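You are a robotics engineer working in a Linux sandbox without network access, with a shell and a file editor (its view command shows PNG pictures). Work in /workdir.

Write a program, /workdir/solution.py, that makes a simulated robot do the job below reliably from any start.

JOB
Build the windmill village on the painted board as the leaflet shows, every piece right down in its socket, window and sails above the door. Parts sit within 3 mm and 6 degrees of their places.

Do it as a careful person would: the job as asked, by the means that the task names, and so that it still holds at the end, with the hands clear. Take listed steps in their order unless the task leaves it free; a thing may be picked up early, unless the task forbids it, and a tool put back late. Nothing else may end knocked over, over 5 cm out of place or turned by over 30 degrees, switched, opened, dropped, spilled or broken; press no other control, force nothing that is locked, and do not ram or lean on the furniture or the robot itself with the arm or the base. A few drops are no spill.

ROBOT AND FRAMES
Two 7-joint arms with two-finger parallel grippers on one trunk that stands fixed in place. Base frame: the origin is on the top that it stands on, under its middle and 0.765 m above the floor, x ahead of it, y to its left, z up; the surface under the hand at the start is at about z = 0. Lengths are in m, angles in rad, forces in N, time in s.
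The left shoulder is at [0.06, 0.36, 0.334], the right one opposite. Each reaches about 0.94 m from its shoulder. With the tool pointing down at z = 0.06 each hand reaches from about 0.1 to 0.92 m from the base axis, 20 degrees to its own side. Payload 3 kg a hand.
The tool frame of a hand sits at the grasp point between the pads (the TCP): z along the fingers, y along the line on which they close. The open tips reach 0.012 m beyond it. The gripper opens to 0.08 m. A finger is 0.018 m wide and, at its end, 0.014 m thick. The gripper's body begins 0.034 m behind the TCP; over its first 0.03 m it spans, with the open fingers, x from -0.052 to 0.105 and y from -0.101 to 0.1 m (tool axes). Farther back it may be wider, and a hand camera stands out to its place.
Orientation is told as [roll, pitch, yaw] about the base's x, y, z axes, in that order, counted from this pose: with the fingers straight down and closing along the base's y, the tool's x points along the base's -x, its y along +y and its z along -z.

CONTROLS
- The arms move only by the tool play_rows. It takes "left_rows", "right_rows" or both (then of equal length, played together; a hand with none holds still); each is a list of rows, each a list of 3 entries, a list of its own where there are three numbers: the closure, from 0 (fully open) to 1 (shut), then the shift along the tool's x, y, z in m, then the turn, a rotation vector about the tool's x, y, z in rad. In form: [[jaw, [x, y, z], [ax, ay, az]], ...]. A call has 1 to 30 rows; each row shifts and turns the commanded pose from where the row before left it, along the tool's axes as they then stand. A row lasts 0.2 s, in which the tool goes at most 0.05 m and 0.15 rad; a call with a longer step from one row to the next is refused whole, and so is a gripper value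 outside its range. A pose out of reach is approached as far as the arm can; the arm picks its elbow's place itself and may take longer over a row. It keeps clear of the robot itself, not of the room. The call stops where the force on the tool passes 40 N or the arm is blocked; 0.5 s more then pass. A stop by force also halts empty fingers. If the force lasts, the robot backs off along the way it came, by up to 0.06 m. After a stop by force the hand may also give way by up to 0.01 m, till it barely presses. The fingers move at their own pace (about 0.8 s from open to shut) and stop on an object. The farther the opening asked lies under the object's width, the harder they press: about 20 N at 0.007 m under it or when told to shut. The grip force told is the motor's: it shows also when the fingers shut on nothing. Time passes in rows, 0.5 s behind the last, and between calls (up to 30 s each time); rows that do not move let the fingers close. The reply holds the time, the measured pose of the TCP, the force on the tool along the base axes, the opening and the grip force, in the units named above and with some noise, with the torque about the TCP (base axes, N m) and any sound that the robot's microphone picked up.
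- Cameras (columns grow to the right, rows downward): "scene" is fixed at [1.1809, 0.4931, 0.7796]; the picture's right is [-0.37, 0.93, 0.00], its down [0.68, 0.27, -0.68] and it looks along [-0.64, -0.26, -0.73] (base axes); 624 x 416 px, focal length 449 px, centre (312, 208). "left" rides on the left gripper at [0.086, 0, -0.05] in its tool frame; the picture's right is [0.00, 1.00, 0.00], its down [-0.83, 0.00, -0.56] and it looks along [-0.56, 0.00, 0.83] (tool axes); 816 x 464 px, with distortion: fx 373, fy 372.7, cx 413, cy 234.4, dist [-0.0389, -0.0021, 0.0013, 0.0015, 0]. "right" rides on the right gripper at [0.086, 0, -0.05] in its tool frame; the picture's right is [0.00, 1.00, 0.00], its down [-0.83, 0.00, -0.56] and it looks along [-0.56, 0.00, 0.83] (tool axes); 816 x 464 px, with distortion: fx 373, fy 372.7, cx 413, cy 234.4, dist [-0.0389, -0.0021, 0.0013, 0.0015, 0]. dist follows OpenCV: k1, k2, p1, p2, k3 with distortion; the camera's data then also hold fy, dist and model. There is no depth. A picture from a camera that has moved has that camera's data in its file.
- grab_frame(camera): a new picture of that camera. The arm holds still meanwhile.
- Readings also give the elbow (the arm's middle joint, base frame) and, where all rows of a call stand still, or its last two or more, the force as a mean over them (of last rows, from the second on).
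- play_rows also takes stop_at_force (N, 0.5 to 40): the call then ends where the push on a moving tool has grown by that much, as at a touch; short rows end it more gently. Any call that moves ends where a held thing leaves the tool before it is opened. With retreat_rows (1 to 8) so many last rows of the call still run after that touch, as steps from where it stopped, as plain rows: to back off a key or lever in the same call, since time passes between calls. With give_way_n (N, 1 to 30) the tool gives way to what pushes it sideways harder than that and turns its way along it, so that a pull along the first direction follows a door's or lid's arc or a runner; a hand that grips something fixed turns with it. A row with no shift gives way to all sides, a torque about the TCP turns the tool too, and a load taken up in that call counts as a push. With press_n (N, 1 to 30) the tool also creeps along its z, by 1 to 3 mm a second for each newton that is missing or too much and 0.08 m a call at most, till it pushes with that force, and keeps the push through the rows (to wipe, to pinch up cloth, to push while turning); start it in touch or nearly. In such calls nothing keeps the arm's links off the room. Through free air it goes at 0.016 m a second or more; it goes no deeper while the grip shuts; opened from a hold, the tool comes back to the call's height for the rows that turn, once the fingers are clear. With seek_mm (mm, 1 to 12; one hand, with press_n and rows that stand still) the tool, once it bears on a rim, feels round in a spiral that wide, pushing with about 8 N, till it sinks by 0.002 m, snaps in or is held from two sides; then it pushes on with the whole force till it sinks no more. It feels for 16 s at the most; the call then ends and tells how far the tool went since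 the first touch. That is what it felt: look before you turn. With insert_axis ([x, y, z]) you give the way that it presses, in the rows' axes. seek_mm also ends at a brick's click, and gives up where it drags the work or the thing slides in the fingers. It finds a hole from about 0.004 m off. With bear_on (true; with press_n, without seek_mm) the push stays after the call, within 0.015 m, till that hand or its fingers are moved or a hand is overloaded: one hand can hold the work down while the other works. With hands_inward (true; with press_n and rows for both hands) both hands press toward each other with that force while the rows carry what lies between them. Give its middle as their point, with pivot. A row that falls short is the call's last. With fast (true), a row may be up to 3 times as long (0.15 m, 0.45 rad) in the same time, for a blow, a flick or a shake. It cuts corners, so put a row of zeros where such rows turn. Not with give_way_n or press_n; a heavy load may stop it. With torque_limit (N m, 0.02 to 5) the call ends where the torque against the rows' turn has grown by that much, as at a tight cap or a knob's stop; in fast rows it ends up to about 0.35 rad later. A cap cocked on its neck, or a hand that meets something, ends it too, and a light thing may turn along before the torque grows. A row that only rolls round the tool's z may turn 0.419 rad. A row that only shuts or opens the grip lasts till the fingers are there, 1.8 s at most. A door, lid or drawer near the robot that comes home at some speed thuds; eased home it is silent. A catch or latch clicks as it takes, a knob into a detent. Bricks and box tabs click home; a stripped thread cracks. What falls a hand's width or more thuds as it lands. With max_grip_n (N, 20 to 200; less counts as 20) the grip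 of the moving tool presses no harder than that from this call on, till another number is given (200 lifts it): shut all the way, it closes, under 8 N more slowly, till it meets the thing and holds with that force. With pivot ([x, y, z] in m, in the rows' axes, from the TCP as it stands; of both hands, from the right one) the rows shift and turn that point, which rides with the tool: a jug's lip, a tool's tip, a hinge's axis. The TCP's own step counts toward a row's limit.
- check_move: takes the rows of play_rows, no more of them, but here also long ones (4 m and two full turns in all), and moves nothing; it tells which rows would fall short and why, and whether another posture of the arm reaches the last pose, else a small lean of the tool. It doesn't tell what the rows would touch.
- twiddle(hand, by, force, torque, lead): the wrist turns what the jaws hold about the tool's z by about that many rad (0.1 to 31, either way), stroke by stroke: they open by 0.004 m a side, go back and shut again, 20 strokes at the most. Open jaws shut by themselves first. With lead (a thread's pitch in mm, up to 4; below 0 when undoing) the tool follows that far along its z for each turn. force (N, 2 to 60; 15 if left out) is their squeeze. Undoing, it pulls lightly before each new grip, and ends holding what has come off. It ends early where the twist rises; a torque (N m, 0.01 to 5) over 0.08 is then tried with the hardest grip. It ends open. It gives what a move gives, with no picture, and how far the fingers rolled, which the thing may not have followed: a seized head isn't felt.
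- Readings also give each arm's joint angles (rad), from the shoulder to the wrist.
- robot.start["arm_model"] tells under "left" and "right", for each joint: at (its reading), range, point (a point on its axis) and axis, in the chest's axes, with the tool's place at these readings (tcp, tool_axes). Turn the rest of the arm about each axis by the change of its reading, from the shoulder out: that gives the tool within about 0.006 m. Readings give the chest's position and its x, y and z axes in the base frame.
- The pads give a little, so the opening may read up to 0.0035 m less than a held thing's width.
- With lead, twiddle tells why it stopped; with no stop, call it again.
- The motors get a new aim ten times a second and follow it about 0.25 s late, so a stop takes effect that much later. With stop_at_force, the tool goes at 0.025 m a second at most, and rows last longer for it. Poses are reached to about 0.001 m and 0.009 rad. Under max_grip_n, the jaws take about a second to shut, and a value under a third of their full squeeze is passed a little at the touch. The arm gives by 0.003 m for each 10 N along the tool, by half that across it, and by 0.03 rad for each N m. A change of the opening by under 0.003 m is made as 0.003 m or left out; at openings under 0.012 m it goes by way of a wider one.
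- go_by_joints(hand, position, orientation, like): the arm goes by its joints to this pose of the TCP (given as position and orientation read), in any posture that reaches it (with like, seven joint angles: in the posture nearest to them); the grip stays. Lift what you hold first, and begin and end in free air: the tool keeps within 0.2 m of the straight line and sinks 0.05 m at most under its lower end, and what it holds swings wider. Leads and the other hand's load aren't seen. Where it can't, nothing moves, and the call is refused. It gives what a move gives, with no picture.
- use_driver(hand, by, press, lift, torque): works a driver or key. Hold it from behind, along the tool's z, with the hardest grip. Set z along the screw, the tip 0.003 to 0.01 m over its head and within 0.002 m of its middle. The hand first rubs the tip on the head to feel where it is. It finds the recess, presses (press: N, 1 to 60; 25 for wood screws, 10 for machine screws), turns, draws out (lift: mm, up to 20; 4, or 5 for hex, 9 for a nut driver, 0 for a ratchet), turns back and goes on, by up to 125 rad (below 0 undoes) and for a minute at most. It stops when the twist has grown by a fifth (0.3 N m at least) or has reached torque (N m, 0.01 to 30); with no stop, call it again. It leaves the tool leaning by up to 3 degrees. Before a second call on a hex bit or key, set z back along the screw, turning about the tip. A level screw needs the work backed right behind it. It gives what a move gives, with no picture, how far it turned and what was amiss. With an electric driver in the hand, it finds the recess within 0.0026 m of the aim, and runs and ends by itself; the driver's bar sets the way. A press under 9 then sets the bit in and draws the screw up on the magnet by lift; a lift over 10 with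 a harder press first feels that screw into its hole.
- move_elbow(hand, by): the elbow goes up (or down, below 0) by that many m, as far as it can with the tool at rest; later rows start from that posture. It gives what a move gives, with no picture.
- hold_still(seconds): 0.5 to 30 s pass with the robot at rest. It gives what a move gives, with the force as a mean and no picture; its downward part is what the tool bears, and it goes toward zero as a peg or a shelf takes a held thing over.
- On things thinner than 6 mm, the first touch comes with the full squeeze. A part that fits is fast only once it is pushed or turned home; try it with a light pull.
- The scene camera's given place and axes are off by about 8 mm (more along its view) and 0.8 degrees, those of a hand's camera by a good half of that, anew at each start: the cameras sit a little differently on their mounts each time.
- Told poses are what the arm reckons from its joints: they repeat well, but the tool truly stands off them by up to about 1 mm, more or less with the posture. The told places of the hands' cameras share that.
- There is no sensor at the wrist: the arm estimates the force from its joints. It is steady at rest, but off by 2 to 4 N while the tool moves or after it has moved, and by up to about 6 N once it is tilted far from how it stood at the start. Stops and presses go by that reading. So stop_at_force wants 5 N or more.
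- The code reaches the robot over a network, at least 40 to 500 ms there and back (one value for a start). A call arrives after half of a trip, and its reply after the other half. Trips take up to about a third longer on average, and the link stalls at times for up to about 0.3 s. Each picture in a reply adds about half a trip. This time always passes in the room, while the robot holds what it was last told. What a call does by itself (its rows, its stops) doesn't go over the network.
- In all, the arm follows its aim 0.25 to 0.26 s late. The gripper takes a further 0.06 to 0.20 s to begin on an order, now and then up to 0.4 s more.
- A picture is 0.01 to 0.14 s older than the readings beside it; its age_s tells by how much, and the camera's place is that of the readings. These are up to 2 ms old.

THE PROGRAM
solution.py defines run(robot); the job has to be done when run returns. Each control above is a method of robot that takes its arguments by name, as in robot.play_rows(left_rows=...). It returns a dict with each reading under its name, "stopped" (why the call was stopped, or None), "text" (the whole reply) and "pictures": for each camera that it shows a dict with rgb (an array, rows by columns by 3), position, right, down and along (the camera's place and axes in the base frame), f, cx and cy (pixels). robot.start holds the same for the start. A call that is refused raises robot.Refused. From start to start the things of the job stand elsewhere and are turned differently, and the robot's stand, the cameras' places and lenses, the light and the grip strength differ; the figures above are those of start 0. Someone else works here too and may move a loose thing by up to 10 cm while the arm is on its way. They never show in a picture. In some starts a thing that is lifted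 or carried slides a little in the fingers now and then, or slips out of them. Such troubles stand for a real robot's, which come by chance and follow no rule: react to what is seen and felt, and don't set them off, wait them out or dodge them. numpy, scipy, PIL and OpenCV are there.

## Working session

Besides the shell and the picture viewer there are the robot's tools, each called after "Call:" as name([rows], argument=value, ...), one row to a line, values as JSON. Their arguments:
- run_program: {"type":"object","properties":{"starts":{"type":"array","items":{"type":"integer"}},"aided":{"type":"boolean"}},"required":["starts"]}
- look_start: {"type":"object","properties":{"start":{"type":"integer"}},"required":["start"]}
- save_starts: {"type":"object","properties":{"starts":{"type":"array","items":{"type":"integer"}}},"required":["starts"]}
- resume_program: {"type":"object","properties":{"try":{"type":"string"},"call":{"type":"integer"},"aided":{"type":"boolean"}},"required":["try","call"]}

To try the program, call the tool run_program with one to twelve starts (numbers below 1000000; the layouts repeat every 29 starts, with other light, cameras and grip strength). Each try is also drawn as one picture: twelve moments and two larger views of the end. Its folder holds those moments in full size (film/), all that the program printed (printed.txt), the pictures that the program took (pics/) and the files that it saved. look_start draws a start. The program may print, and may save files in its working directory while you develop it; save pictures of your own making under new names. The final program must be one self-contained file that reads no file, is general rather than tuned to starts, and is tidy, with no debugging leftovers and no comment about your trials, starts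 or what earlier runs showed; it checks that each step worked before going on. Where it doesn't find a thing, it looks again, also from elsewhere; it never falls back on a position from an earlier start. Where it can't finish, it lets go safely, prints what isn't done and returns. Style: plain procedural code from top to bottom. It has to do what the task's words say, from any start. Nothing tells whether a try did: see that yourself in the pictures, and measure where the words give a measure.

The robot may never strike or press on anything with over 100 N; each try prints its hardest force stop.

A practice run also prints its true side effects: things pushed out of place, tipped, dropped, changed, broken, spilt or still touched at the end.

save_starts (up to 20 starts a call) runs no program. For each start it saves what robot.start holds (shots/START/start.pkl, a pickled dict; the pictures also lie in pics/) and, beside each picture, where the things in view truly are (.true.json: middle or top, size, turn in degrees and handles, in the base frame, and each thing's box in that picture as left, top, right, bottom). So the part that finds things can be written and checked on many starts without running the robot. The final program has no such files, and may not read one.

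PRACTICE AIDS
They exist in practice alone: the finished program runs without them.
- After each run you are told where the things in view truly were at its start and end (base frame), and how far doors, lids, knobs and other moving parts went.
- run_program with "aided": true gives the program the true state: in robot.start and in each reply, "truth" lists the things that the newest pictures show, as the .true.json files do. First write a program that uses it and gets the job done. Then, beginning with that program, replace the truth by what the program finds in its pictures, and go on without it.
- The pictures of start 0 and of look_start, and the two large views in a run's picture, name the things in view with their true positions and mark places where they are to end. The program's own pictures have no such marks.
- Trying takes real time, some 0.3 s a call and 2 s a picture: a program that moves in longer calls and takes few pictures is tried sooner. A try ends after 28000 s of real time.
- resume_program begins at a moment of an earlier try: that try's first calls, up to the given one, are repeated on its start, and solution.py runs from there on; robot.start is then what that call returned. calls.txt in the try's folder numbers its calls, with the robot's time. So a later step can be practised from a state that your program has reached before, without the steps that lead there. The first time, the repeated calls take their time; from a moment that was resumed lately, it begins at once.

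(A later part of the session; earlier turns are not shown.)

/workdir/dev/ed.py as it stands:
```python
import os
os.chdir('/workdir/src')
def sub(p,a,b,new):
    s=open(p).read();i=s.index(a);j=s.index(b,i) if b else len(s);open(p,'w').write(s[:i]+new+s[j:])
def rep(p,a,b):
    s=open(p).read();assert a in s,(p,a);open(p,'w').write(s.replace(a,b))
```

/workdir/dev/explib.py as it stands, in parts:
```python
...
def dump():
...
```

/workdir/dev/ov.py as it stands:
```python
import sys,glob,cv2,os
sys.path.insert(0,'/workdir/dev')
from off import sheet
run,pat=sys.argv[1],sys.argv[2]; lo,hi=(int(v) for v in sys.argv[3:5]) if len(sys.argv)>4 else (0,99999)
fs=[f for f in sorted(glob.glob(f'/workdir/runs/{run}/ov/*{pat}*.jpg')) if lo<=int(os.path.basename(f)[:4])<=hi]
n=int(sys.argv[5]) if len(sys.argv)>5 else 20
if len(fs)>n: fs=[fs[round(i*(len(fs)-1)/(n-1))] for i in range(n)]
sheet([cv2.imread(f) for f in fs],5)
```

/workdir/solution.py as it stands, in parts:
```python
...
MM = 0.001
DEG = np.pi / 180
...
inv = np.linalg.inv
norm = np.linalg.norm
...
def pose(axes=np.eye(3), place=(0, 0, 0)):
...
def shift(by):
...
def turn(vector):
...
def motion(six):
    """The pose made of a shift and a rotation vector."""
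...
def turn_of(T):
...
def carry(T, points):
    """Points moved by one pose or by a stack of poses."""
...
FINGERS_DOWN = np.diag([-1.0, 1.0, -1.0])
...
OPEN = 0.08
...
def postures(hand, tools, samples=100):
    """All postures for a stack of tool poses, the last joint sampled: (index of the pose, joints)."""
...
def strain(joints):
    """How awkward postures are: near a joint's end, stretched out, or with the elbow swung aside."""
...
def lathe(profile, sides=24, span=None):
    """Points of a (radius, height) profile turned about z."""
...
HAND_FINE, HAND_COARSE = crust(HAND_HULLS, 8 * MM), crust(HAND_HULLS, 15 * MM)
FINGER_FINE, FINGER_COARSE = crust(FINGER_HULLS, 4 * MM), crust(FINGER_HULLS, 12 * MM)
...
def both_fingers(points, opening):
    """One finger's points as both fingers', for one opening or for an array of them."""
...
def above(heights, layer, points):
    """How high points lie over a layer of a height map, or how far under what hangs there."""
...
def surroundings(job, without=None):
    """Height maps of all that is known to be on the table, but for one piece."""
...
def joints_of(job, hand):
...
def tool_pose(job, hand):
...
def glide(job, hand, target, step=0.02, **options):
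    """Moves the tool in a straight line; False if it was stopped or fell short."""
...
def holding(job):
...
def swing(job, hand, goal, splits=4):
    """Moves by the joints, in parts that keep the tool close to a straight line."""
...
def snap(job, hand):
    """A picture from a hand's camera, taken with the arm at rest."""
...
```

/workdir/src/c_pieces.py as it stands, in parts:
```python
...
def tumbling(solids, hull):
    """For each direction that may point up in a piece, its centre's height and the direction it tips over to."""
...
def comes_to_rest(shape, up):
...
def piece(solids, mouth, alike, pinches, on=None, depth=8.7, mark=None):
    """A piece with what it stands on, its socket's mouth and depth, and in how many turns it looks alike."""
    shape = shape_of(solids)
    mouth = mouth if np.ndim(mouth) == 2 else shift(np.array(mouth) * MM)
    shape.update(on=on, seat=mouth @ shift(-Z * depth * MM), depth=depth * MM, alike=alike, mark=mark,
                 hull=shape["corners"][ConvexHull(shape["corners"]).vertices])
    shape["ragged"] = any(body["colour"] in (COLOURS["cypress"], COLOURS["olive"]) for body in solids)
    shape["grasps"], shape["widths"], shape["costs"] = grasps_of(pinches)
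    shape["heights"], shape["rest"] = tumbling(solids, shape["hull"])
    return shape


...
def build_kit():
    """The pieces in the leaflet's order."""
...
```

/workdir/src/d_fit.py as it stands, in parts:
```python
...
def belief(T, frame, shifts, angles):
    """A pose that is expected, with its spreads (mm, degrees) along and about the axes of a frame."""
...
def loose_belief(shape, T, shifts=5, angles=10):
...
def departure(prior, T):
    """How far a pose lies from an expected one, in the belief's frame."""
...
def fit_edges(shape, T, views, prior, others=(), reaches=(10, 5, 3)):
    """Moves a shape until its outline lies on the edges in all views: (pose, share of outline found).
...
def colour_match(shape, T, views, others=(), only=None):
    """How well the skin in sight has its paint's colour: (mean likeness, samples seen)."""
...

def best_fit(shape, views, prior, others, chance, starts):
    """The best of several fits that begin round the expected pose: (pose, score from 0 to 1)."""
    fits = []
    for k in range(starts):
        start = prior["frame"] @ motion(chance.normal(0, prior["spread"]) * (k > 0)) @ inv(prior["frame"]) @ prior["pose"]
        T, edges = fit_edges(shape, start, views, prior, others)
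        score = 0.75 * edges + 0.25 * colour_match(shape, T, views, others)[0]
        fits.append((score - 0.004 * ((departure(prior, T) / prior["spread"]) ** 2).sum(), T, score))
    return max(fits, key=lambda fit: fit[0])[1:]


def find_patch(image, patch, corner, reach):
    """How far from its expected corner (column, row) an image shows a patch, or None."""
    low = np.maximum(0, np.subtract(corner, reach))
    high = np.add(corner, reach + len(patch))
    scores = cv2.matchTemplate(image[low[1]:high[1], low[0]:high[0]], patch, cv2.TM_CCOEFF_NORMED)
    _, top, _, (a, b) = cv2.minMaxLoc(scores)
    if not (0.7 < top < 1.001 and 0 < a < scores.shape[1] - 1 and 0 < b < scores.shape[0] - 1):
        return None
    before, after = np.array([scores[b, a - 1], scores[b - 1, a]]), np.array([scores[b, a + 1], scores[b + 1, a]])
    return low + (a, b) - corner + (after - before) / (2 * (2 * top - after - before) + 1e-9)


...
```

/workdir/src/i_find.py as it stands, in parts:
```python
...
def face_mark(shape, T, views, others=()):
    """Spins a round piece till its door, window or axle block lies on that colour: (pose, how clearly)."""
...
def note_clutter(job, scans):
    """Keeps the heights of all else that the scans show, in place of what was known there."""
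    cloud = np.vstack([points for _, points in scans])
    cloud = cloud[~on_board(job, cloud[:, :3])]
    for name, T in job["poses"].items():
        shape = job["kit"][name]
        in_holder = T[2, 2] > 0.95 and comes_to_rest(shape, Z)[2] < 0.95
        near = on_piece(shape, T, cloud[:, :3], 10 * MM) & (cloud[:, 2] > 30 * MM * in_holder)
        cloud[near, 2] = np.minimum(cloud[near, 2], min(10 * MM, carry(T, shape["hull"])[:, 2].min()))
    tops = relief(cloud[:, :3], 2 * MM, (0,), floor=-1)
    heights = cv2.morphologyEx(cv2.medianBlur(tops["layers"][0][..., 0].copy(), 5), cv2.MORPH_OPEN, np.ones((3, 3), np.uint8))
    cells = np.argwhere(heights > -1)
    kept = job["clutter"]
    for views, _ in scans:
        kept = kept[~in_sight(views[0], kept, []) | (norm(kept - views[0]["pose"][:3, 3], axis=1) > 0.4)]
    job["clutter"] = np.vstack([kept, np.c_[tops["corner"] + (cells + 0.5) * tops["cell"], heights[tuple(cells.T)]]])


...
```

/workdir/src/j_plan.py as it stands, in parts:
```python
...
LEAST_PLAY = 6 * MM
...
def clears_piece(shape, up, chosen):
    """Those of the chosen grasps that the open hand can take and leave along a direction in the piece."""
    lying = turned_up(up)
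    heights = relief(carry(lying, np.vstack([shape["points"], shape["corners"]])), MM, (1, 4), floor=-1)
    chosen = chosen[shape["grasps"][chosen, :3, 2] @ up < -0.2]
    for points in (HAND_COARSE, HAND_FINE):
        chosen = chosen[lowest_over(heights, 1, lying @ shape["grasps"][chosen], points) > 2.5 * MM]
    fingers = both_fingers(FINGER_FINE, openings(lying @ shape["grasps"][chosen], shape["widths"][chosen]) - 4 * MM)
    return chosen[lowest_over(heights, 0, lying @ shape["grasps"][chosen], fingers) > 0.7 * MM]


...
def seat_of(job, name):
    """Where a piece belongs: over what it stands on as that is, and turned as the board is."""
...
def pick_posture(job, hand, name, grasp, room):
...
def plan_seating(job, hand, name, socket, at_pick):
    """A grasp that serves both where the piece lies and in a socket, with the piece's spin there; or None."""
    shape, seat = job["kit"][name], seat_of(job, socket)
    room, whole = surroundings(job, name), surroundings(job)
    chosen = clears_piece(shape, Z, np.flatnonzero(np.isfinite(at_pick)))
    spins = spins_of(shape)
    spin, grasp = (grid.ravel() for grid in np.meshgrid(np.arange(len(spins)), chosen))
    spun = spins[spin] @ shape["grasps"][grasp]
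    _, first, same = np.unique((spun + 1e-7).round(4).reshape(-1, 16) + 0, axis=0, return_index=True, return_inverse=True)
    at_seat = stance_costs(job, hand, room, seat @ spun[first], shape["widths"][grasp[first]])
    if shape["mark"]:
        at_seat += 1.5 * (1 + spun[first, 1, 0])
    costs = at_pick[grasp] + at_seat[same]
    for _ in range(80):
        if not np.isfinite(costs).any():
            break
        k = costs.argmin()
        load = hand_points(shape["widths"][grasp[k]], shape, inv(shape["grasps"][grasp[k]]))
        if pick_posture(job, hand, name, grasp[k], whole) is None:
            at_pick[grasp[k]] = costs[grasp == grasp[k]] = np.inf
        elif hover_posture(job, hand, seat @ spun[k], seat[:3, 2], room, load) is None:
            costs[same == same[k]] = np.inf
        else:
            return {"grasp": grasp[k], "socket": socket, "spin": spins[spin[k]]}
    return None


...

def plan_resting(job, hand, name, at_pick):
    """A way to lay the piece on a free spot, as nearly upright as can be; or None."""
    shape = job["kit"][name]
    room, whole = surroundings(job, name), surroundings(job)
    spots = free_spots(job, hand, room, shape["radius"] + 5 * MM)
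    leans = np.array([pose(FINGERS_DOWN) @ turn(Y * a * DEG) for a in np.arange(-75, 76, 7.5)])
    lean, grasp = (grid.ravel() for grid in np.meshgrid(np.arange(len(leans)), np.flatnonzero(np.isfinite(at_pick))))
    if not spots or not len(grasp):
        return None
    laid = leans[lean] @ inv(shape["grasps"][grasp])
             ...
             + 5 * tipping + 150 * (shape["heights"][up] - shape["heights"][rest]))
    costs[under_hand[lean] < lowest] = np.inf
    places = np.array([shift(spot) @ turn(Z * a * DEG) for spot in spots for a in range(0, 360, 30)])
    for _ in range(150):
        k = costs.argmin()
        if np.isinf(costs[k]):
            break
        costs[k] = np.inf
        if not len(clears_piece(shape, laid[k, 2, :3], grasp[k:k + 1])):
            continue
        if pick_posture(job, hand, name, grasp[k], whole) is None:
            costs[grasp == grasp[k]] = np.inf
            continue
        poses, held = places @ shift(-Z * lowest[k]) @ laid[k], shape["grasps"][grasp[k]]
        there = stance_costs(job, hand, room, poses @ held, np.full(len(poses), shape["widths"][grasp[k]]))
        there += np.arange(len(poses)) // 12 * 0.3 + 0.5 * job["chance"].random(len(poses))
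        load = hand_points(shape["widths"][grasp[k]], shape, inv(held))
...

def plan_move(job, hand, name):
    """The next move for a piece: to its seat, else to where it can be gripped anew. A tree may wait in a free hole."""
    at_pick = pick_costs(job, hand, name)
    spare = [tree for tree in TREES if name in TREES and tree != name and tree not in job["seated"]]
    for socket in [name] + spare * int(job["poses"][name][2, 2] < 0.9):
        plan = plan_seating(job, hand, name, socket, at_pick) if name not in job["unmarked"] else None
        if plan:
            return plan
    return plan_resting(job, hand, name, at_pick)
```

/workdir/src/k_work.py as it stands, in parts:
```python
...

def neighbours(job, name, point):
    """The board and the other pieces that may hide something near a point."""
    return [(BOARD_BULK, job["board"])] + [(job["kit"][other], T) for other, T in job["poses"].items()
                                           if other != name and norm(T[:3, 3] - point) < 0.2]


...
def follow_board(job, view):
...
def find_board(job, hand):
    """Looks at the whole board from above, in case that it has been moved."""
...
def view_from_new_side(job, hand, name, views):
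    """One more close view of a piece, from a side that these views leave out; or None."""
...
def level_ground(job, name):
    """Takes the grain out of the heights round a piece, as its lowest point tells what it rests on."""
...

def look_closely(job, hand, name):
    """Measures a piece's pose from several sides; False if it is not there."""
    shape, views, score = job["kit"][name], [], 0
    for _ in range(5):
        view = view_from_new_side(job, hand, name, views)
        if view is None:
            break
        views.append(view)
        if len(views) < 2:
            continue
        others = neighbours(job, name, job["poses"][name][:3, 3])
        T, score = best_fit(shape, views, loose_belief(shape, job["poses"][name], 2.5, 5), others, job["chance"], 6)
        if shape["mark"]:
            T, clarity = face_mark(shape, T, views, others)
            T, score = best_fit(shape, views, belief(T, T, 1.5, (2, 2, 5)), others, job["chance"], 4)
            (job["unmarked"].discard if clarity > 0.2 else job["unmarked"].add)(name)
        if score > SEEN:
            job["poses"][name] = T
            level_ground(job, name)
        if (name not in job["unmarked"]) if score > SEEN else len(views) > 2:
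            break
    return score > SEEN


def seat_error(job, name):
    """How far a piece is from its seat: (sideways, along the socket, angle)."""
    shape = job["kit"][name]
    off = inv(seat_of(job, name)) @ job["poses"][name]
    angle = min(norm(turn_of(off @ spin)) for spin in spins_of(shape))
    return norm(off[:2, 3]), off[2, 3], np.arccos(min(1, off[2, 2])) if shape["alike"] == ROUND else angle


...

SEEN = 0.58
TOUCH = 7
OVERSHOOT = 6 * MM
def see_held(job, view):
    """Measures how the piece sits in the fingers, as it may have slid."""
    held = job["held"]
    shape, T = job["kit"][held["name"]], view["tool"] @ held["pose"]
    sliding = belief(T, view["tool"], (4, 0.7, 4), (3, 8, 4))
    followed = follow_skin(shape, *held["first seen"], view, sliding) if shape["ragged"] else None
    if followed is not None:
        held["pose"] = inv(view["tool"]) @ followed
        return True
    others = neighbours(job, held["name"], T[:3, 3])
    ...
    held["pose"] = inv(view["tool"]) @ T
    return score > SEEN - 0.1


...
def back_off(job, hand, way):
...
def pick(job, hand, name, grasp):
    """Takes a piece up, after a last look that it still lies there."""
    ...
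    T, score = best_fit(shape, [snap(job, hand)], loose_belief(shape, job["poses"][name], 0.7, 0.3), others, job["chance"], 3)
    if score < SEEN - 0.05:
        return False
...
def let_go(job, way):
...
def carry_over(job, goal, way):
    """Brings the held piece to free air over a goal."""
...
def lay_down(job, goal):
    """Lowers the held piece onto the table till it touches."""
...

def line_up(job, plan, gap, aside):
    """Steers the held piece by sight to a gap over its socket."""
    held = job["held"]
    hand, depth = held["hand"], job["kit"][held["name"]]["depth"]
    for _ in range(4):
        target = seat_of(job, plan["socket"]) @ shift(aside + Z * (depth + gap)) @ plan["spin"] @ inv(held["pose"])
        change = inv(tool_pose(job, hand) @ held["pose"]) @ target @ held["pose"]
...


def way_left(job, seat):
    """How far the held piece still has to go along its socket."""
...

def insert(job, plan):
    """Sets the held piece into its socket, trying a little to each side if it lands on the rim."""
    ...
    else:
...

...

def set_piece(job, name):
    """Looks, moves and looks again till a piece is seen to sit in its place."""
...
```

```bash
cd /workdir && python3 - <<'E'
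exec(open('dev/ed.py').read())
rep('c_pieces.py','''tumbling(solids, shape["hull"])
''','''tumbling(solids, shape["hull"])
    shape["tippy"] = comes_to_rest(shape, Z)[2] < 0.95
''')
rep('i_find.py','comes_to_rest(shape, Z)[2] < 0.95','shape["tippy"]')
sub('d_fit.py','def best_fit','def find_patch','''def best_fit(shape, views, prior, others, chance, starts, guesses=()):
    """The best of fits that begin at the guesses, round the expected pose and round the best so far: (pose, score)."""
    def fit(start):
        T, edges = fit_edges(shape, start, views, prior, others)
        score = 0.75 * edges + 0.25 * colour_match(shape, T, views, others)[0]
        return score - 0.004 * ((departure(prior, T) / prior["spread"]) ** 2).sum(), T, score

    fits = [fit(start) for start in (prior["pose"], *guesses)]
    for k in range(1, starts):
        nudge = prior["frame"] @ motion(chance.normal(0, prior["spread"])) @ inv(prior["frame"])
        fits.append(fit(nudge @ (prior["pose"] if k % 3 else max(fits, key=lambda each: each[0])[1])))
    return max(fits, key=lambda each: each[0])[1:]


''')
sub('k_work.py','def look_closely','def seat_error','''def measure(job, name, views):
    """A piece's pose in these views, allowing that it has leaned over on its peg: (pose, score)."""
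    shape, T = job["kit"][name], job["poses"][name]
    others = neighbours(job, name, T[:3, 3])
    leaning = [T @ turn(way) for way in lathe([(9 * DEG, 0)], 8) if shape["tippy"]]
    T, score = best_fit(shape, views, loose_belief(shape, T, 3, 6), others, job["chance"], 8 * len(views) - 8, leaning)
    if shape["mark"]:
        T, clarity = face_mark(shape, T, views, others)
        (job["unmarked"].discard if clarity > 0.2 else job["unmarked"].add)(name)
        return best_fit(shape, views, belief(T, T, 1.5, (2, 2, 5)), others, job["chance"], 4)
    return best_fit(shape, views, loose_belief(shape, T, 2, 3), others, job["chance"], 4)


def look_closely(job, hand, name):
    """Measures a piece's pose from two sides, or from more while in doubt; False if it is not there."""
    views, score = [], 0
    for _ in range(5):
        view = view_from_new_side(job, hand, name, views)
        if view is None:
            break
        views.append(view)
        if len(views) < 2:
            continue
        T, score = measure(job, name, views)
        if score > SEEN:
            job["poses"][name] = T
            level_ground(job, name)
        if (score > SURE or len(views) > 2) and (score < SEEN or name not in job["unmarked"]):
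            break
    return score > SEEN


''')
rep('k_work.py','SEEN = 0.58\n','')
rep('k_work.py','def neighbours','GLIMPSED, SEEN, SURE = 0.52, 0.62, 0.74  # scores of a fit\n\n\ndef neighbours')
rep('k_work.py','SEEN - 0.1','GLIMPSED')
rep('k_work.py','SEEN - 0.05','GLIMPSED')
rep('k_work.py','''def line_up(job, plan, gap, aside):
    """Steers the held piece by sight to a gap over its socket."""
    held = job["held"]
    hand, depth = held["hand"], job["kit"][held["name"]]["depth"]
''','''def line_up(job, plan, offset):
    """Steers the held piece by sight to an offset from its seat."""
    held = job["held"]
    hand = held["hand"]
''')
rep('k_work.py','shift(aside + Z * (depth + gap))','shift(offset)')
sub('k_work.py','def insert(','def set_piece','''def bring_to_socket(job, plan):
    """Brings the held piece over its socket; False if it has slid so that the hand would not fit there."""
    held = job["held"]
    hand = held["hand"]
    for _ in range(3):
        seat = seat_of(job, plan["socket"]) @ plan["spin"]
        expected = seat @ inv(held["pose"])
        if not carry_over(job, seat, seat[:3, 2]):
            return False
        view = snap(job, hand)
        if not see_held(job, view) or not (follow_board(job, view) or find_board(job, hand)):
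            return False
        tool = seat_of(job, plan["socket"]) @ plan["spin"] @ inv(held["pose"])
        if norm((tool - expected)[:3, 3]) < 6 * MM and norm((view["tool"] - tool_pose(job, hand))[:3, 3]) < 2 * MM:
            points = np.vstack([HAND_FINE, both_fingers(FINGER_FINE, np.float64(held["width"] + LEAST_PLAY))])
            return above(surroundings(job)["fine"], 0, carry(tool, points)).min() > -2 * MM
    return False


def insert(job, plan):
    """Sets the held piece into its socket, trying a little to each side if it lands on the rim.

    A top-heavy piece is let go just clear of the socket's walls and floor, as it tips when it is under strain."""
    hand, shape = job["held"]["hand"], job["kit"][job["held"]["name"]]
    if not bring_to_socket(job, plan):
        return False
    way = seat_of(job, plan["socket"])[:3, 2]
    for aside in np.vstack([np.zeros((2, 3)), lathe([(1.5 * MM, 0)], 4), lathe([(2.8 * MM, 0)], 6)]):
        if not line_up(job, plan, aside + Z * (shape["depth"] + 4 * MM)):
            break
        seat = seat_of(job, plan["socket"])
        if (lower_in if way[2] > 0.9 else slide_in)(job, seat):
            if shape["tippy"] and way[2] > 0.9:
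                line_up(job, plan, aside + Z * (way_left(job, seat) + 1.6 * MM))
            let_go(job, way)
            return True
        glide(job, hand, shift(way * 6 * MM) @ job["aim"][hand], 0.003)
    back_off(job, hand, way)
    return False


def move_piece(job, hand, name, plan):
    """Carries out a plan. A piece that can't be set down as planned is laid aside; one that slips out is sought."""
    came_from = job["poses"][name]
    if not pick(job, hand, name, plan["grasp"]):
        return
    if insert(job, plan) if plan["socket"] else lay_down(job, plan["pose"]):
        return
    held = job["held"]
    if holding(job):
        aside = plan_resting(job, hand, name, inv(held["pose"])[None], [held["width"]], np.zeros(1))
        if (aside and lay_down(job, aside["pose"])) or lay_down(job, came_from):
            return
    if holding(job):
        glide(job, hand, shift(-Z * job["aim"][hand][2, 3]) @ job["aim"][hand], 0.003, stop_at_force=TOUCH)
    let_go(job, Z)


''')
rep('j_plan.py','def plan_resting(job, hand, name, at_pick):\n    """A way to lay the piece on a free spot, as nearly upright as can be; or None."""','def plan_resting(job, hand, name, grasps, widths, at_pick):\n    """A way to lay the piece on a free spot with one of these grasps, as nearly upright as can be; or None."""')
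s=open('j_plan.py').read();i=s.index('def plan_resting');j=s.index('def plan_move')
b=s[i:j].replace('shape["grasps"]','grasps').replace('shape["widths"]','widths').replace('not len(clears_piece(shape, laid[k, 2, :3], grasp[k:k + 1]))','not job["held"] and not len(clears_piece(shape, laid[k, 2, :3], grasp[k:k + 1]))').replace('if pick_posture(','if not job["held"] and pick_posture(')
open('j_plan.py','w').write(s[:i]+b+s[j:])
rep('j_plan.py','return plan_resting(job, hand, name, at_pick)','return plan_resting(job, hand, name, job["kit"][name]["grasps"], job["kit"][name]["widths"], at_pick)')
E
./build.sh "dict(job='/workdir/runs/012_start0/job886.pkl',limit=400)"; python3 -c "
import solution as s
print({k:bool(v['tippy']) for k,v in s.build_kit().items()})"; rm -rf __pycache__
```

```text
{'tower foot': False, 'tower top': False, 'mill roof': False, 'tall cypress': True, 'short cypress': True, 'olive tree': True, 'sail cross': False, 'stone well': False, 'well roof': False, 'stone bridge': False, 'donkey': False}
```

Call:
resume_program(try="012_start0", call=886)

```text
start 0: the program ran to its end; ended at 1719 s after 383 calls; force stops 0; side effects: none; picture: runs/017_start0/film.png
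truly, at the start (base frame, m): painted village board middle [0.549, 0.183, 0.01], turned 180.0 degrees; mill tower foot middle [0.751, 0.413, 0.038], turned -145.0 degrees; mill tower top middle [0.858, 0.391, 0.033], turned 109.0 degrees; well roof middle [0.849, 0.201, 0.028], turned -55.0 degrees; mill roof middle [0.757, 0.299, 0.034], turned -5.0 degrees; sail cross middle [0.262, 0.318, 0.03], turned -16.0 degrees; tall cypress middle [0.35, 0.208, 0.071], turned 179.0 degrees; stone well middle [0.632, 0.34, 0.016], turned 175.0 degrees; stone bridge middle [0.205, 0.47, 0.02], turned 46.0 degrees; little olive tree middle [0.365, 0.124, 0.034], turned 153.0 degrees; clay donkey middle [0.34, 0.437, 0.037], turned 164.0 degrees; short cypress middle [0.861, 0.3, 0.02], turned -61.0 degrees; windmill leaflet middle [0.522, -0.073, 0.133], turned 168.0 degrees; flower bunch middle [0.926, -0.019, 0.254], turned 90.0 degrees; village piece tray middle [0.282, 0.319, 0.014], turned 179.0 degrees; village piece tray middle [0.818, 0.316, 0.012], turned 180.0 degrees
truly, at the end (base frame, m): painted village board middle [0.549, 0.183, 0.01], turned -180.0 degrees; mill tower foot middle [0.595, 0.148, 0.04], turned 180.0 degrees; mill tower top middle [0.595, 0.144, 0.087], turned 179.0 degrees; well roof middle [0.633, 0.232, 0.046], turned 0.0 degrees; mill roof middle [0.595, 0.146, 0.13], turned 180.0 degrees; sail cross middle [0.595, 0.177, 0.133], turned -82.0 degrees; tall cypress middle [0.527, 0.115, 0.073], turned 33.0 degrees; stone well middle [0.632, 0.231, 0.026], turned -95.0 degrees; stone bridge middle [0.491, 0.227, 0.026], turned -180.0 degrees; little olive tree middle [0.454, 0.133, 0.044], turned -111.0 degrees; clay donkey middle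 [0.34, 0.437, 0.037], turned 164.0 degrees; short cypress middle [0.652, 0.117, 0.053], turned -60.0 degrees
Not done: stone bridge, donkey
```

```bash
cd /workdir && cut -c1-130 runs/017_start0/log.txt | head -70; python3 dev/ov.py 017_start0 bridge 0 9999 15
```

```text
   2 c886 == well roof
  15 c894  look l well roof True 0.83 2 mid [848.3 202.5  27.3] tilt 94  
  15 c894   plan l rest [603.8 404.1] t82 w 58 at [ 0.  16.2 57.8] tilts 13 22
  56 c923  look l well roof True 0.82 2 mid [570.7 404.   10.2] tilt 77  
  57 c923   plan l well roof w 58 at [ 0.   2.6 63.5] tilts 17 60
  97 c948    touch [-0.7 -0.5 -0.1]
 101 c950    release at -0.6 -0.1 -0.2 -0.1 -0.0 -179.7
 117 c961  look l well roof True 0.83 2 mid [632.3 233.9  45.7] tilt 2  err 0.9 0.5 1.8
 117 c961 == stone bridge
 125 c966    REFUSED go_by_joints it found no way there; nothing moved
 127 c967    REFUSED go_by_joints it found no way there; nothing moved
 128 c968    REFUSED go_by_joints it found no way there; nothing moved
 128 c968   TRAVEL FAILED
 132 c971  look l stone bridge True 0.76 2 mid [204.6 470.6  21.4] tilt 9  
 133 c971   plan l stone bridge w 60 at [ 0.   2.2 27.2] tilts 18 15
 139 c974    SHORT left hand would fall short: row 1, 2 (row 1: the arm would meet the robot's body; short by 0.005 m and 0.0 rad;
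 139 c974   PICK FAILED fit 0.76
 152 c983  look l stone bridge True 0.78 2 mid [204.6 470.6  21.2] tilt 10  
 153 c983   plan l stone bridge w 60 at [ 0.  -2.2 27.2] tilts 18 15
 161 c986    REFUSED go_by_joints it found no way there; nothing moved
 162 c987    REFUSED go_by_joints it found no way there; nothing moved
 163 c988    REFUSED go_by_joints it found no way there; nothing moved
 163 c988   TRAVEL FAILED
 163 c988   PICK FAILED fit 0.78
 175 c996  look l stone bridge True 0.74 2 mid [204.6 470.6  21.2] tilt 10  
 175 c996   plan l stone bridge w 60 at [ 0.  -2.2 27.2] tilts 18 15
 181 c999    SHORT left hand would fall short: row 1, 2 (row 1: the arm would meet the robot's body; short by 0.013 m and 0.0 rad;
 181 c999   PICK FAILED fit 0.74
 198 c1011  look l stone bridge True 0.75 3 mid [204.5 470.6  21.6] tilt 9  
 198 c1011   plan l stone bridge w 60 at [ 0.   2.2 27.2] tilts 17 15
 204 c1012   TRAVEL FAILED
 204 c1012   PICK FAILED fit 0.75
 223 c1023  look l stone bridge True 0.75 3 mid [204.7 470.4  21.6] tilt 9  
 223 c1023   plan l stone bridge w 60 at [ 0.   2.2 27.2] tilts 17 15
 232 c1028    SHORT left hand would fall short: row 1, 2 (row 1: the arm would meet the robot's body; short by 0.006 m and 0.0 rad
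 232 c1028   PICK FAILED fit 0.75
 245 c1036  look l stone bridge True 0.77 2 mid [204.9 470.8  21.3] tilt 10  
 246 c1036   plan l stone bridge w 60 at [ 0.  -2.2 27.2] tilts 18 15
 253 c1039    REFUSED go_by_joints it found no way there; nothing moved
 254 c1040    REFUSED go_by_joints it found no way there; nothing moved
 255 c1041    REFUSED go_by_joints it found no way there; nothing moved
 255 c1041   TRAVEL FAILED
 255 c1041   PICK FAILED fit 0.77
 269 c1049  look l stone bridge True 0.74 2 mid [204.6 470.7  21.2] tilt 10  
 270 c1049   plan l stone bridge w 60 at [ 0.  -2.2 27.2] tilts 18 15
 277 c1053    SHORT left hand would fall short: row 1, 2 (row 1: the arm would meet the robot's body; short by 0.013 m and 0.0 rad
 277 c1053   PICK FAILED fit 0.74
 297 c1066  look l stone bridge True 0.76 3 mid [204.6 470.5  21.3] tilt 9  
 298 c1066   plan l stone bridge w 60 at [ 0.   2.2 27.2] tilts 18 15
 305 c1070    SHORT left hand would fall short: row 2 (row 2: the arm would meet the robot's body; short by 0.015 m and 0.0 rad; n
 305 c1070   PICK FAILED fit 0.76
 320 c1080  look l stone bridge True 0.75 2 mid [204.6 470.4  21.4] tilt 10  
 320 c1080   plan l stone bridge w 60 at [ 0.  -5.2 25.7] tilts 38 37
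 328 c1083    REFUSED go_by_joints it found no way there; nothing moved
 330 c1084    REFUSED go_by_joints it found no way there; nothing moved
 331 c1085    REFUSED go_by_joints it found no way there; nothing moved
 331 c1085   TRAVEL FAILED
 331 c1085   PICK FAILED fit 0.75
 351 c1097  look l stone bridge True 0.75 3 mid [204.8 470.7  21.4] tilt 10  
 352 c1097   plan l stone bridge w 60 at [ 0.  6. 25.] tilts 46 45
 420 c1141    touch [-0.3  0.1  1.2]
 424 c1143    release at -0.1 0.1 1.1 0.1 -0.3 -179.9
 428 c1145 GAVE UP stone bridge
 428 c1145 == tower foot
 473 c1167  look l tower foot True 0.79 5 mid [594.6 149.2  40.1] tilt 1 UNMARKED err 1.1 0.1 1.4
 473 c1167 == tower top
 506 c1185  look l tower top True 0.80 4 mid [594.6 144.6  86.1] tilt 2  err 0.9 -1.0 2.4
 506 c1185 == mill roof
 520 c1193  look l mill roof True 0.85 2 mid [594.6 147.1 130.2] tilt 1  err 0.7 1.1 1.0
 520 c1193 == tall cypress
```

View /workdir/v/a.png

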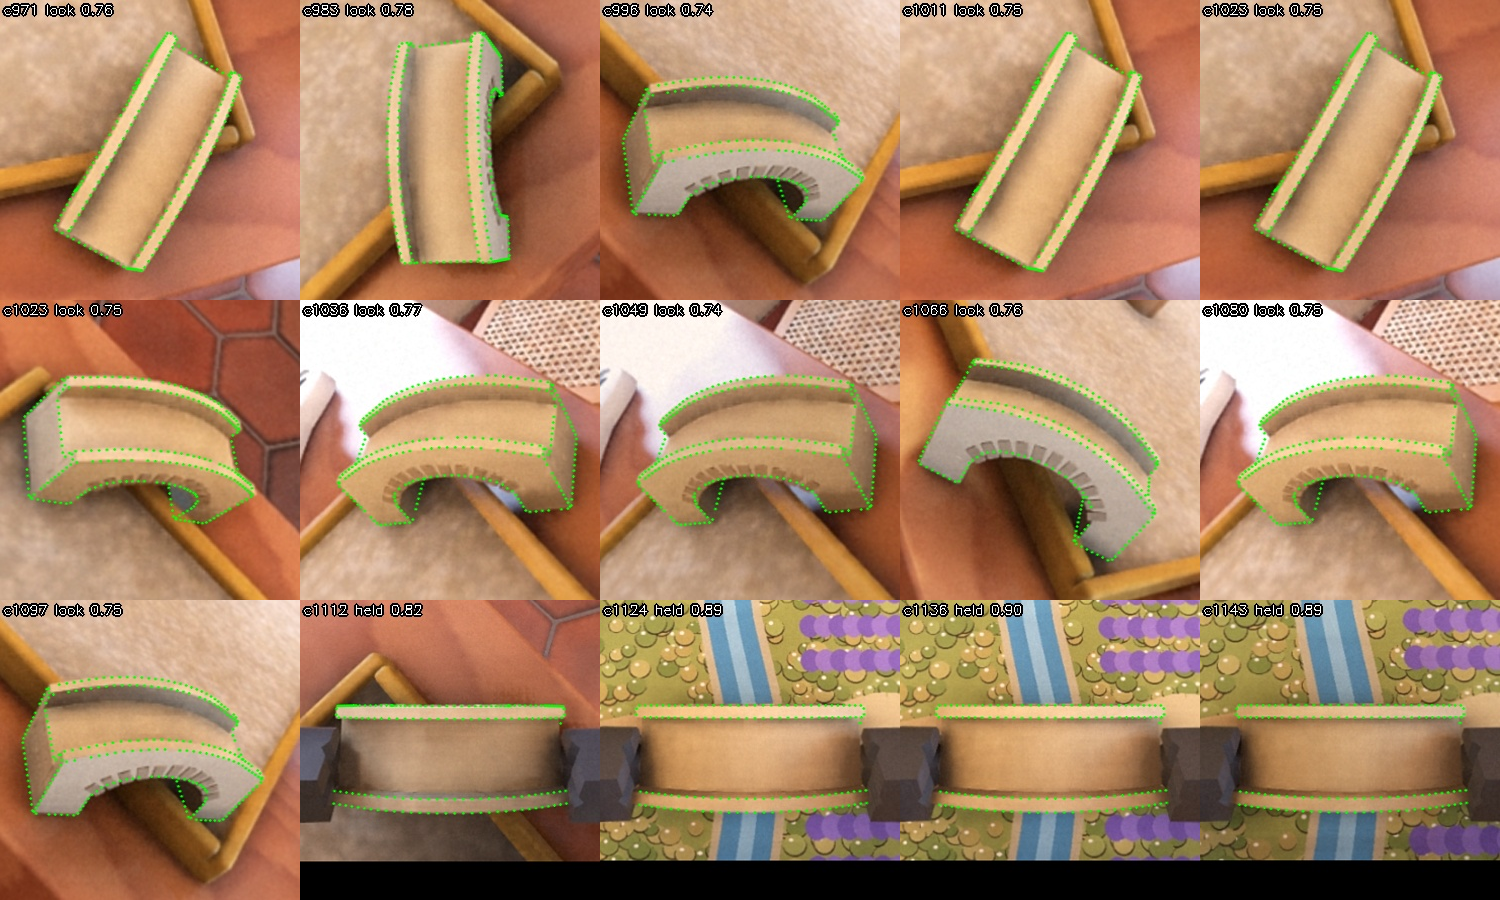

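```bash
cd /workdir && grep SHORT runs/017_start0/log.txt | head -3; tail -16 runs/017_start0/log.txt | grep look | cut -c1-130; python3 - <<'E'
exec(open('dev/ed.py').read())
rep('c_pieces.py','comes_to_rest(shape, Z)[2] < 0.95','np.ptp(shape["hull"][shape["hull"][:, 2] < 0.1 * MM, 1]) < 8 * MM')
E
cat src/*.py > solution.py && cat >> solution.py <<'E'

def run(robot):
    import pickle,time
    job={'robot':robot,'reading':robot.start,'opening':{'left':OPEN},'mount':{},'gain':{},'held':None}
    h='left';job['aim']={h:tool_pose(job,h)};rng=np.random.default_rng(0);out=[];t0=time.time()
    def row(a,b): return [0.,(a[:3,:3].T@(b-a)[:3,3]).tolist(),turn_of(inv(a)@b).tolist()]
    for yaw in (0,45,90,135,180,-45,-90,-135):
        S=shift((.4,.45,.3))@turn(Z*yaw*DEG)@pose(FINGERS_DOWN)
        i,q=postures(h,S[None]);swing(job,h,q[strain(q).argmin()]);S=job['aim'][h]
        for k in range(45):
            az=rng.uniform(-30,60)*DEG;u=np.array([np.cos(az),np.sin(az),0]);z=rng.choice([.025,.04,.08,.12])
            R=turn(Z*(yaw+rng.uniform(-22,22))*DEG)@pose(FINGERS_DOWN)@turn(Y*rng.choice([0,0,15,-15,30,-30,45,-45])*DEG)
            rs=np.arange(.36,.06,-.01)
            Ts=[S]+[shift((.06,.36,z)+r*u)@R for r in rs[:30]]
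            r=robot.check_move(left_rows=[row(a,b) for a,b in zip(Ts,Ts[1:])])
            out.append((np.array(Ts[1:]),r['text'],joints_of(job,h)))
        pickle.dump(out,open('probe.pkl','wb'))
        if time.time()-t0>2400: break
    print(time.time()-t0,len(out),out[0][1][:900])
E
```

```text
 139 c974    SHORT left hand would fall short: row 1, 2 (row 1: the arm would meet the robot's body; short by 0.005 m and 0.0 rad; no clear posture reaches the last pose from here; it does with the tool turned by [-0.244, 0.0, 0.07] rad about the base axes)
 181 c999    SHORT left hand would fall short: row 1, 2 (row 1: the arm would meet the robot's body; short by 0.013 m and 0.0 rad; no clear posture reaches the last pose from here; it does with the tool turned by [-0.192, 0.157, -0.07] rad about the base axes)
 232 c1028    SHORT left hand would fall short: row 1, 2 (row 1: the arm would meet the robot's body; short by 0.006 m and 0.0 rad; no clear posture reaches the last pose from here; it does with the tool turned by [-0.244, 0.0, 0.07] rad about the base axes)
 506 c1185  look l tower top True 0.80 4 mid [594.6 144.6  86.1] tilt 2  err 0.9 -1.0 2.4
 520 c1193  look l mill roof True 0.85 2 mid [594.6 147.1 130.2] tilt 1  err 0.7 1.1 1.0
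 530 c1200  look l tall cypress True 0.82 2 mid [526.5 116.6  72.6] tilt 0  err 0.6 0.1 0.1
 549 c1211  look l short cypress True 0.89 2 mid [651.9 118.3  52.8] tilt 0  err 0.2 0.4 0.1
 567 c1222  look l olive tree True 0.78 2 mid [453.5 133.8  43.5] tilt 1  err 0.5 -0.1 0.6
 584 c1231  look l sail cross True 0.79 2 mid [594.9 177.4 132.3] tilt 83  err 0.7 0.4 2.6
 595 c1238  look l stone well True 0.86 2 mid [632.2 232.5  25.9] tilt 0  err 0.5 -0.3 0.2
 609 c1246  look l well roof True 0.79 2 mid [632.1 233.8  46.5] tilt 2  err 0.6 0.7 2.2
```

Call:
run_program(starts=[0])

```text
start 0: the program ran to its end; ended at 70 s after 372 calls; force stops 0; side effects: none; picture: runs/018_start0/film.png
truly, at the start (base frame, m): painted village board middle [0.549, 0.183, 0.01], turned 180.0 degrees; mill tower foot middle [0.751, 0.413, 0.038], turned -145.0 degrees; mill tower top middle [0.858, 0.391, 0.033], turned 109.0 degrees; well roof middle [0.849, 0.201, 0.028], turned -55.0 degrees; mill roof middle [0.757, 0.299, 0.034], turned -5.0 degrees; sail cross middle [0.262, 0.318, 0.03], turned -16.0 degrees; tall cypress middle [0.35, 0.208, 0.071], turned 179.0 degrees; stone well middle [0.632, 0.34, 0.016], turned 175.0 degrees; stone bridge middle [0.205, 0.47, 0.02], turned 46.0 degrees; little olive tree middle [0.365, 0.124, 0.034], turned 153.0 degrees; clay donkey middle [0.34, 0.437, 0.037], turned 164.0 degrees; short cypress middle [0.861, 0.3, 0.02], turned -61.0 degrees; windmill leaflet middle [0.522, -0.073, 0.133], turned 168.0 degrees; flower bunch middle [0.926, -0.019, 0.254], turned 90.0 degrees; village piece tray middle [0.282, 0.319, 0.014], turned 179.0 degrees; village piece tray middle [0.818, 0.316, 0.012], turned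 180.0 degrees
truly, at the end (base frame, m): painted village board middle [0.549, 0.183, 0.01], turned 180.0 degrees; mill tower foot middle [0.751, 0.413, 0.038], turned -145.0 degrees; mill tower top middle [0.858, 0.391, 0.033], turned 109.0 degrees; well roof middle [0.849, 0.201, 0.028], turned -55.0 degrees; mill roof middle [0.757, 0.299, 0.034], turned -5.0 degrees; sail cross middle [0.262, 0.318, 0.03], turned -16.0 degrees; tall cypress middle [0.35, 0.208, 0.071], turned 179.0 degrees; stone well middle [0.632, 0.34, 0.016], turned 175.0 degrees; stone bridge middle [0.205, 0.47, 0.02], turned 46.0 degrees; little olive tree middle [0.365, 0.124, 0.034], turned 153.0 degrees; clay donkey middle [0.34, 0.437, 0.037], turned 164.0 degrees; short cypress middle [0.861, 0.3, 0.02], turned -61.0 degrees; windmill leaflet middle [0.522, -0.073, 0.133], turned 168.0 degrees; village piece tray middle [0.282, 0.319, 0.014], turned 179.0 degrees; flower bunch middle [0.926, -0.019, 0.254], turned 90.0 degrees; flower jug middle [0.946, -0.001, 0.101], turned 40.0 degrees
153.6258509159088 360 left hand would fall short: row 16, 17, 18, 19, 20, 21, 22, 23, 24, 25, 26, 27, 28, 29, 30 (row 16: joint 4 at its end (1 is at the shoulder); short by 0.007 m and 0.0 rad; no clear posture reaches the last pose from here)
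```

```bash
cd /workdir && wc src/*.py dev/*.py && cat build.sh
```

```text
    84    322   2310 src/a_geom.py
    79    636   4198 src/b_kin.py
   175   1195   8781 src/c_models.py
    69    563   4144 src/c_pieces.py
   229   1562  12155 src/d_fit.py
   177   1194   9350 src/e_room.py
   162    881   7327 src/f_move.py
   173   1165   8784 src/g_board.py
   116    749   6061 src/h_stereo.py
   227   1443  11152 src/i_find.py
   213   1398  11134 src/j_plan.py
   394   2155  17493 src/k_work.py
    37     87   1800 dev/cal1.py
    74    245   4848 dev/dbg.py
    19     99    969 dev/e1.py
    36    338   2685 dev/e2.py
    32    129   2459 dev/e3.py
    22     83   1311 dev/e4.py
     6     16    247 dev/ed.py
    44    290   2211 dev/explib.py
    18     90   1474 dev/f1.py
   115    474   7141 dev/hooks.py
    10     29    417 dev/m1.py
    22     69   1108 dev/m2.py
    32     78   1580 dev/m3.py
    15     32    629 dev/m5.py
    65    604   6580 dev/m6.py
    41    165   2598 dev/m7.py
    51    175   2757 dev/off.py
     8     41    448 dev/ov.py
     7     13    392 dev/s1.py
    27     55   1149 dev/st1.py
     8     17    491 dev/t1.py
    15     29    820 dev/t2.py
    11     31    609 dev/t3.py
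     4     11    155 dev/t4.py
     7     26    408 dev/t5.py
    12     40    716 dev/t6.py
     6     16    223 dev/t7.py
    22     56   1437 dev/t8.py
  2864  16601 150551 total
#!/bin/bash
# ./build.sh            -> final;   ./build.sh "dict(until='x',job='path',limit=900)" -> with dev hooks
cd /workdir; cat src/*.py > solution.py
if [ -n "$1" ]; then echo "_OPT=$1" >> solution.py; cat dev/hooks.py >> solution.py; fi
python3 -c "import solution" && rm -rf __pycache__
```

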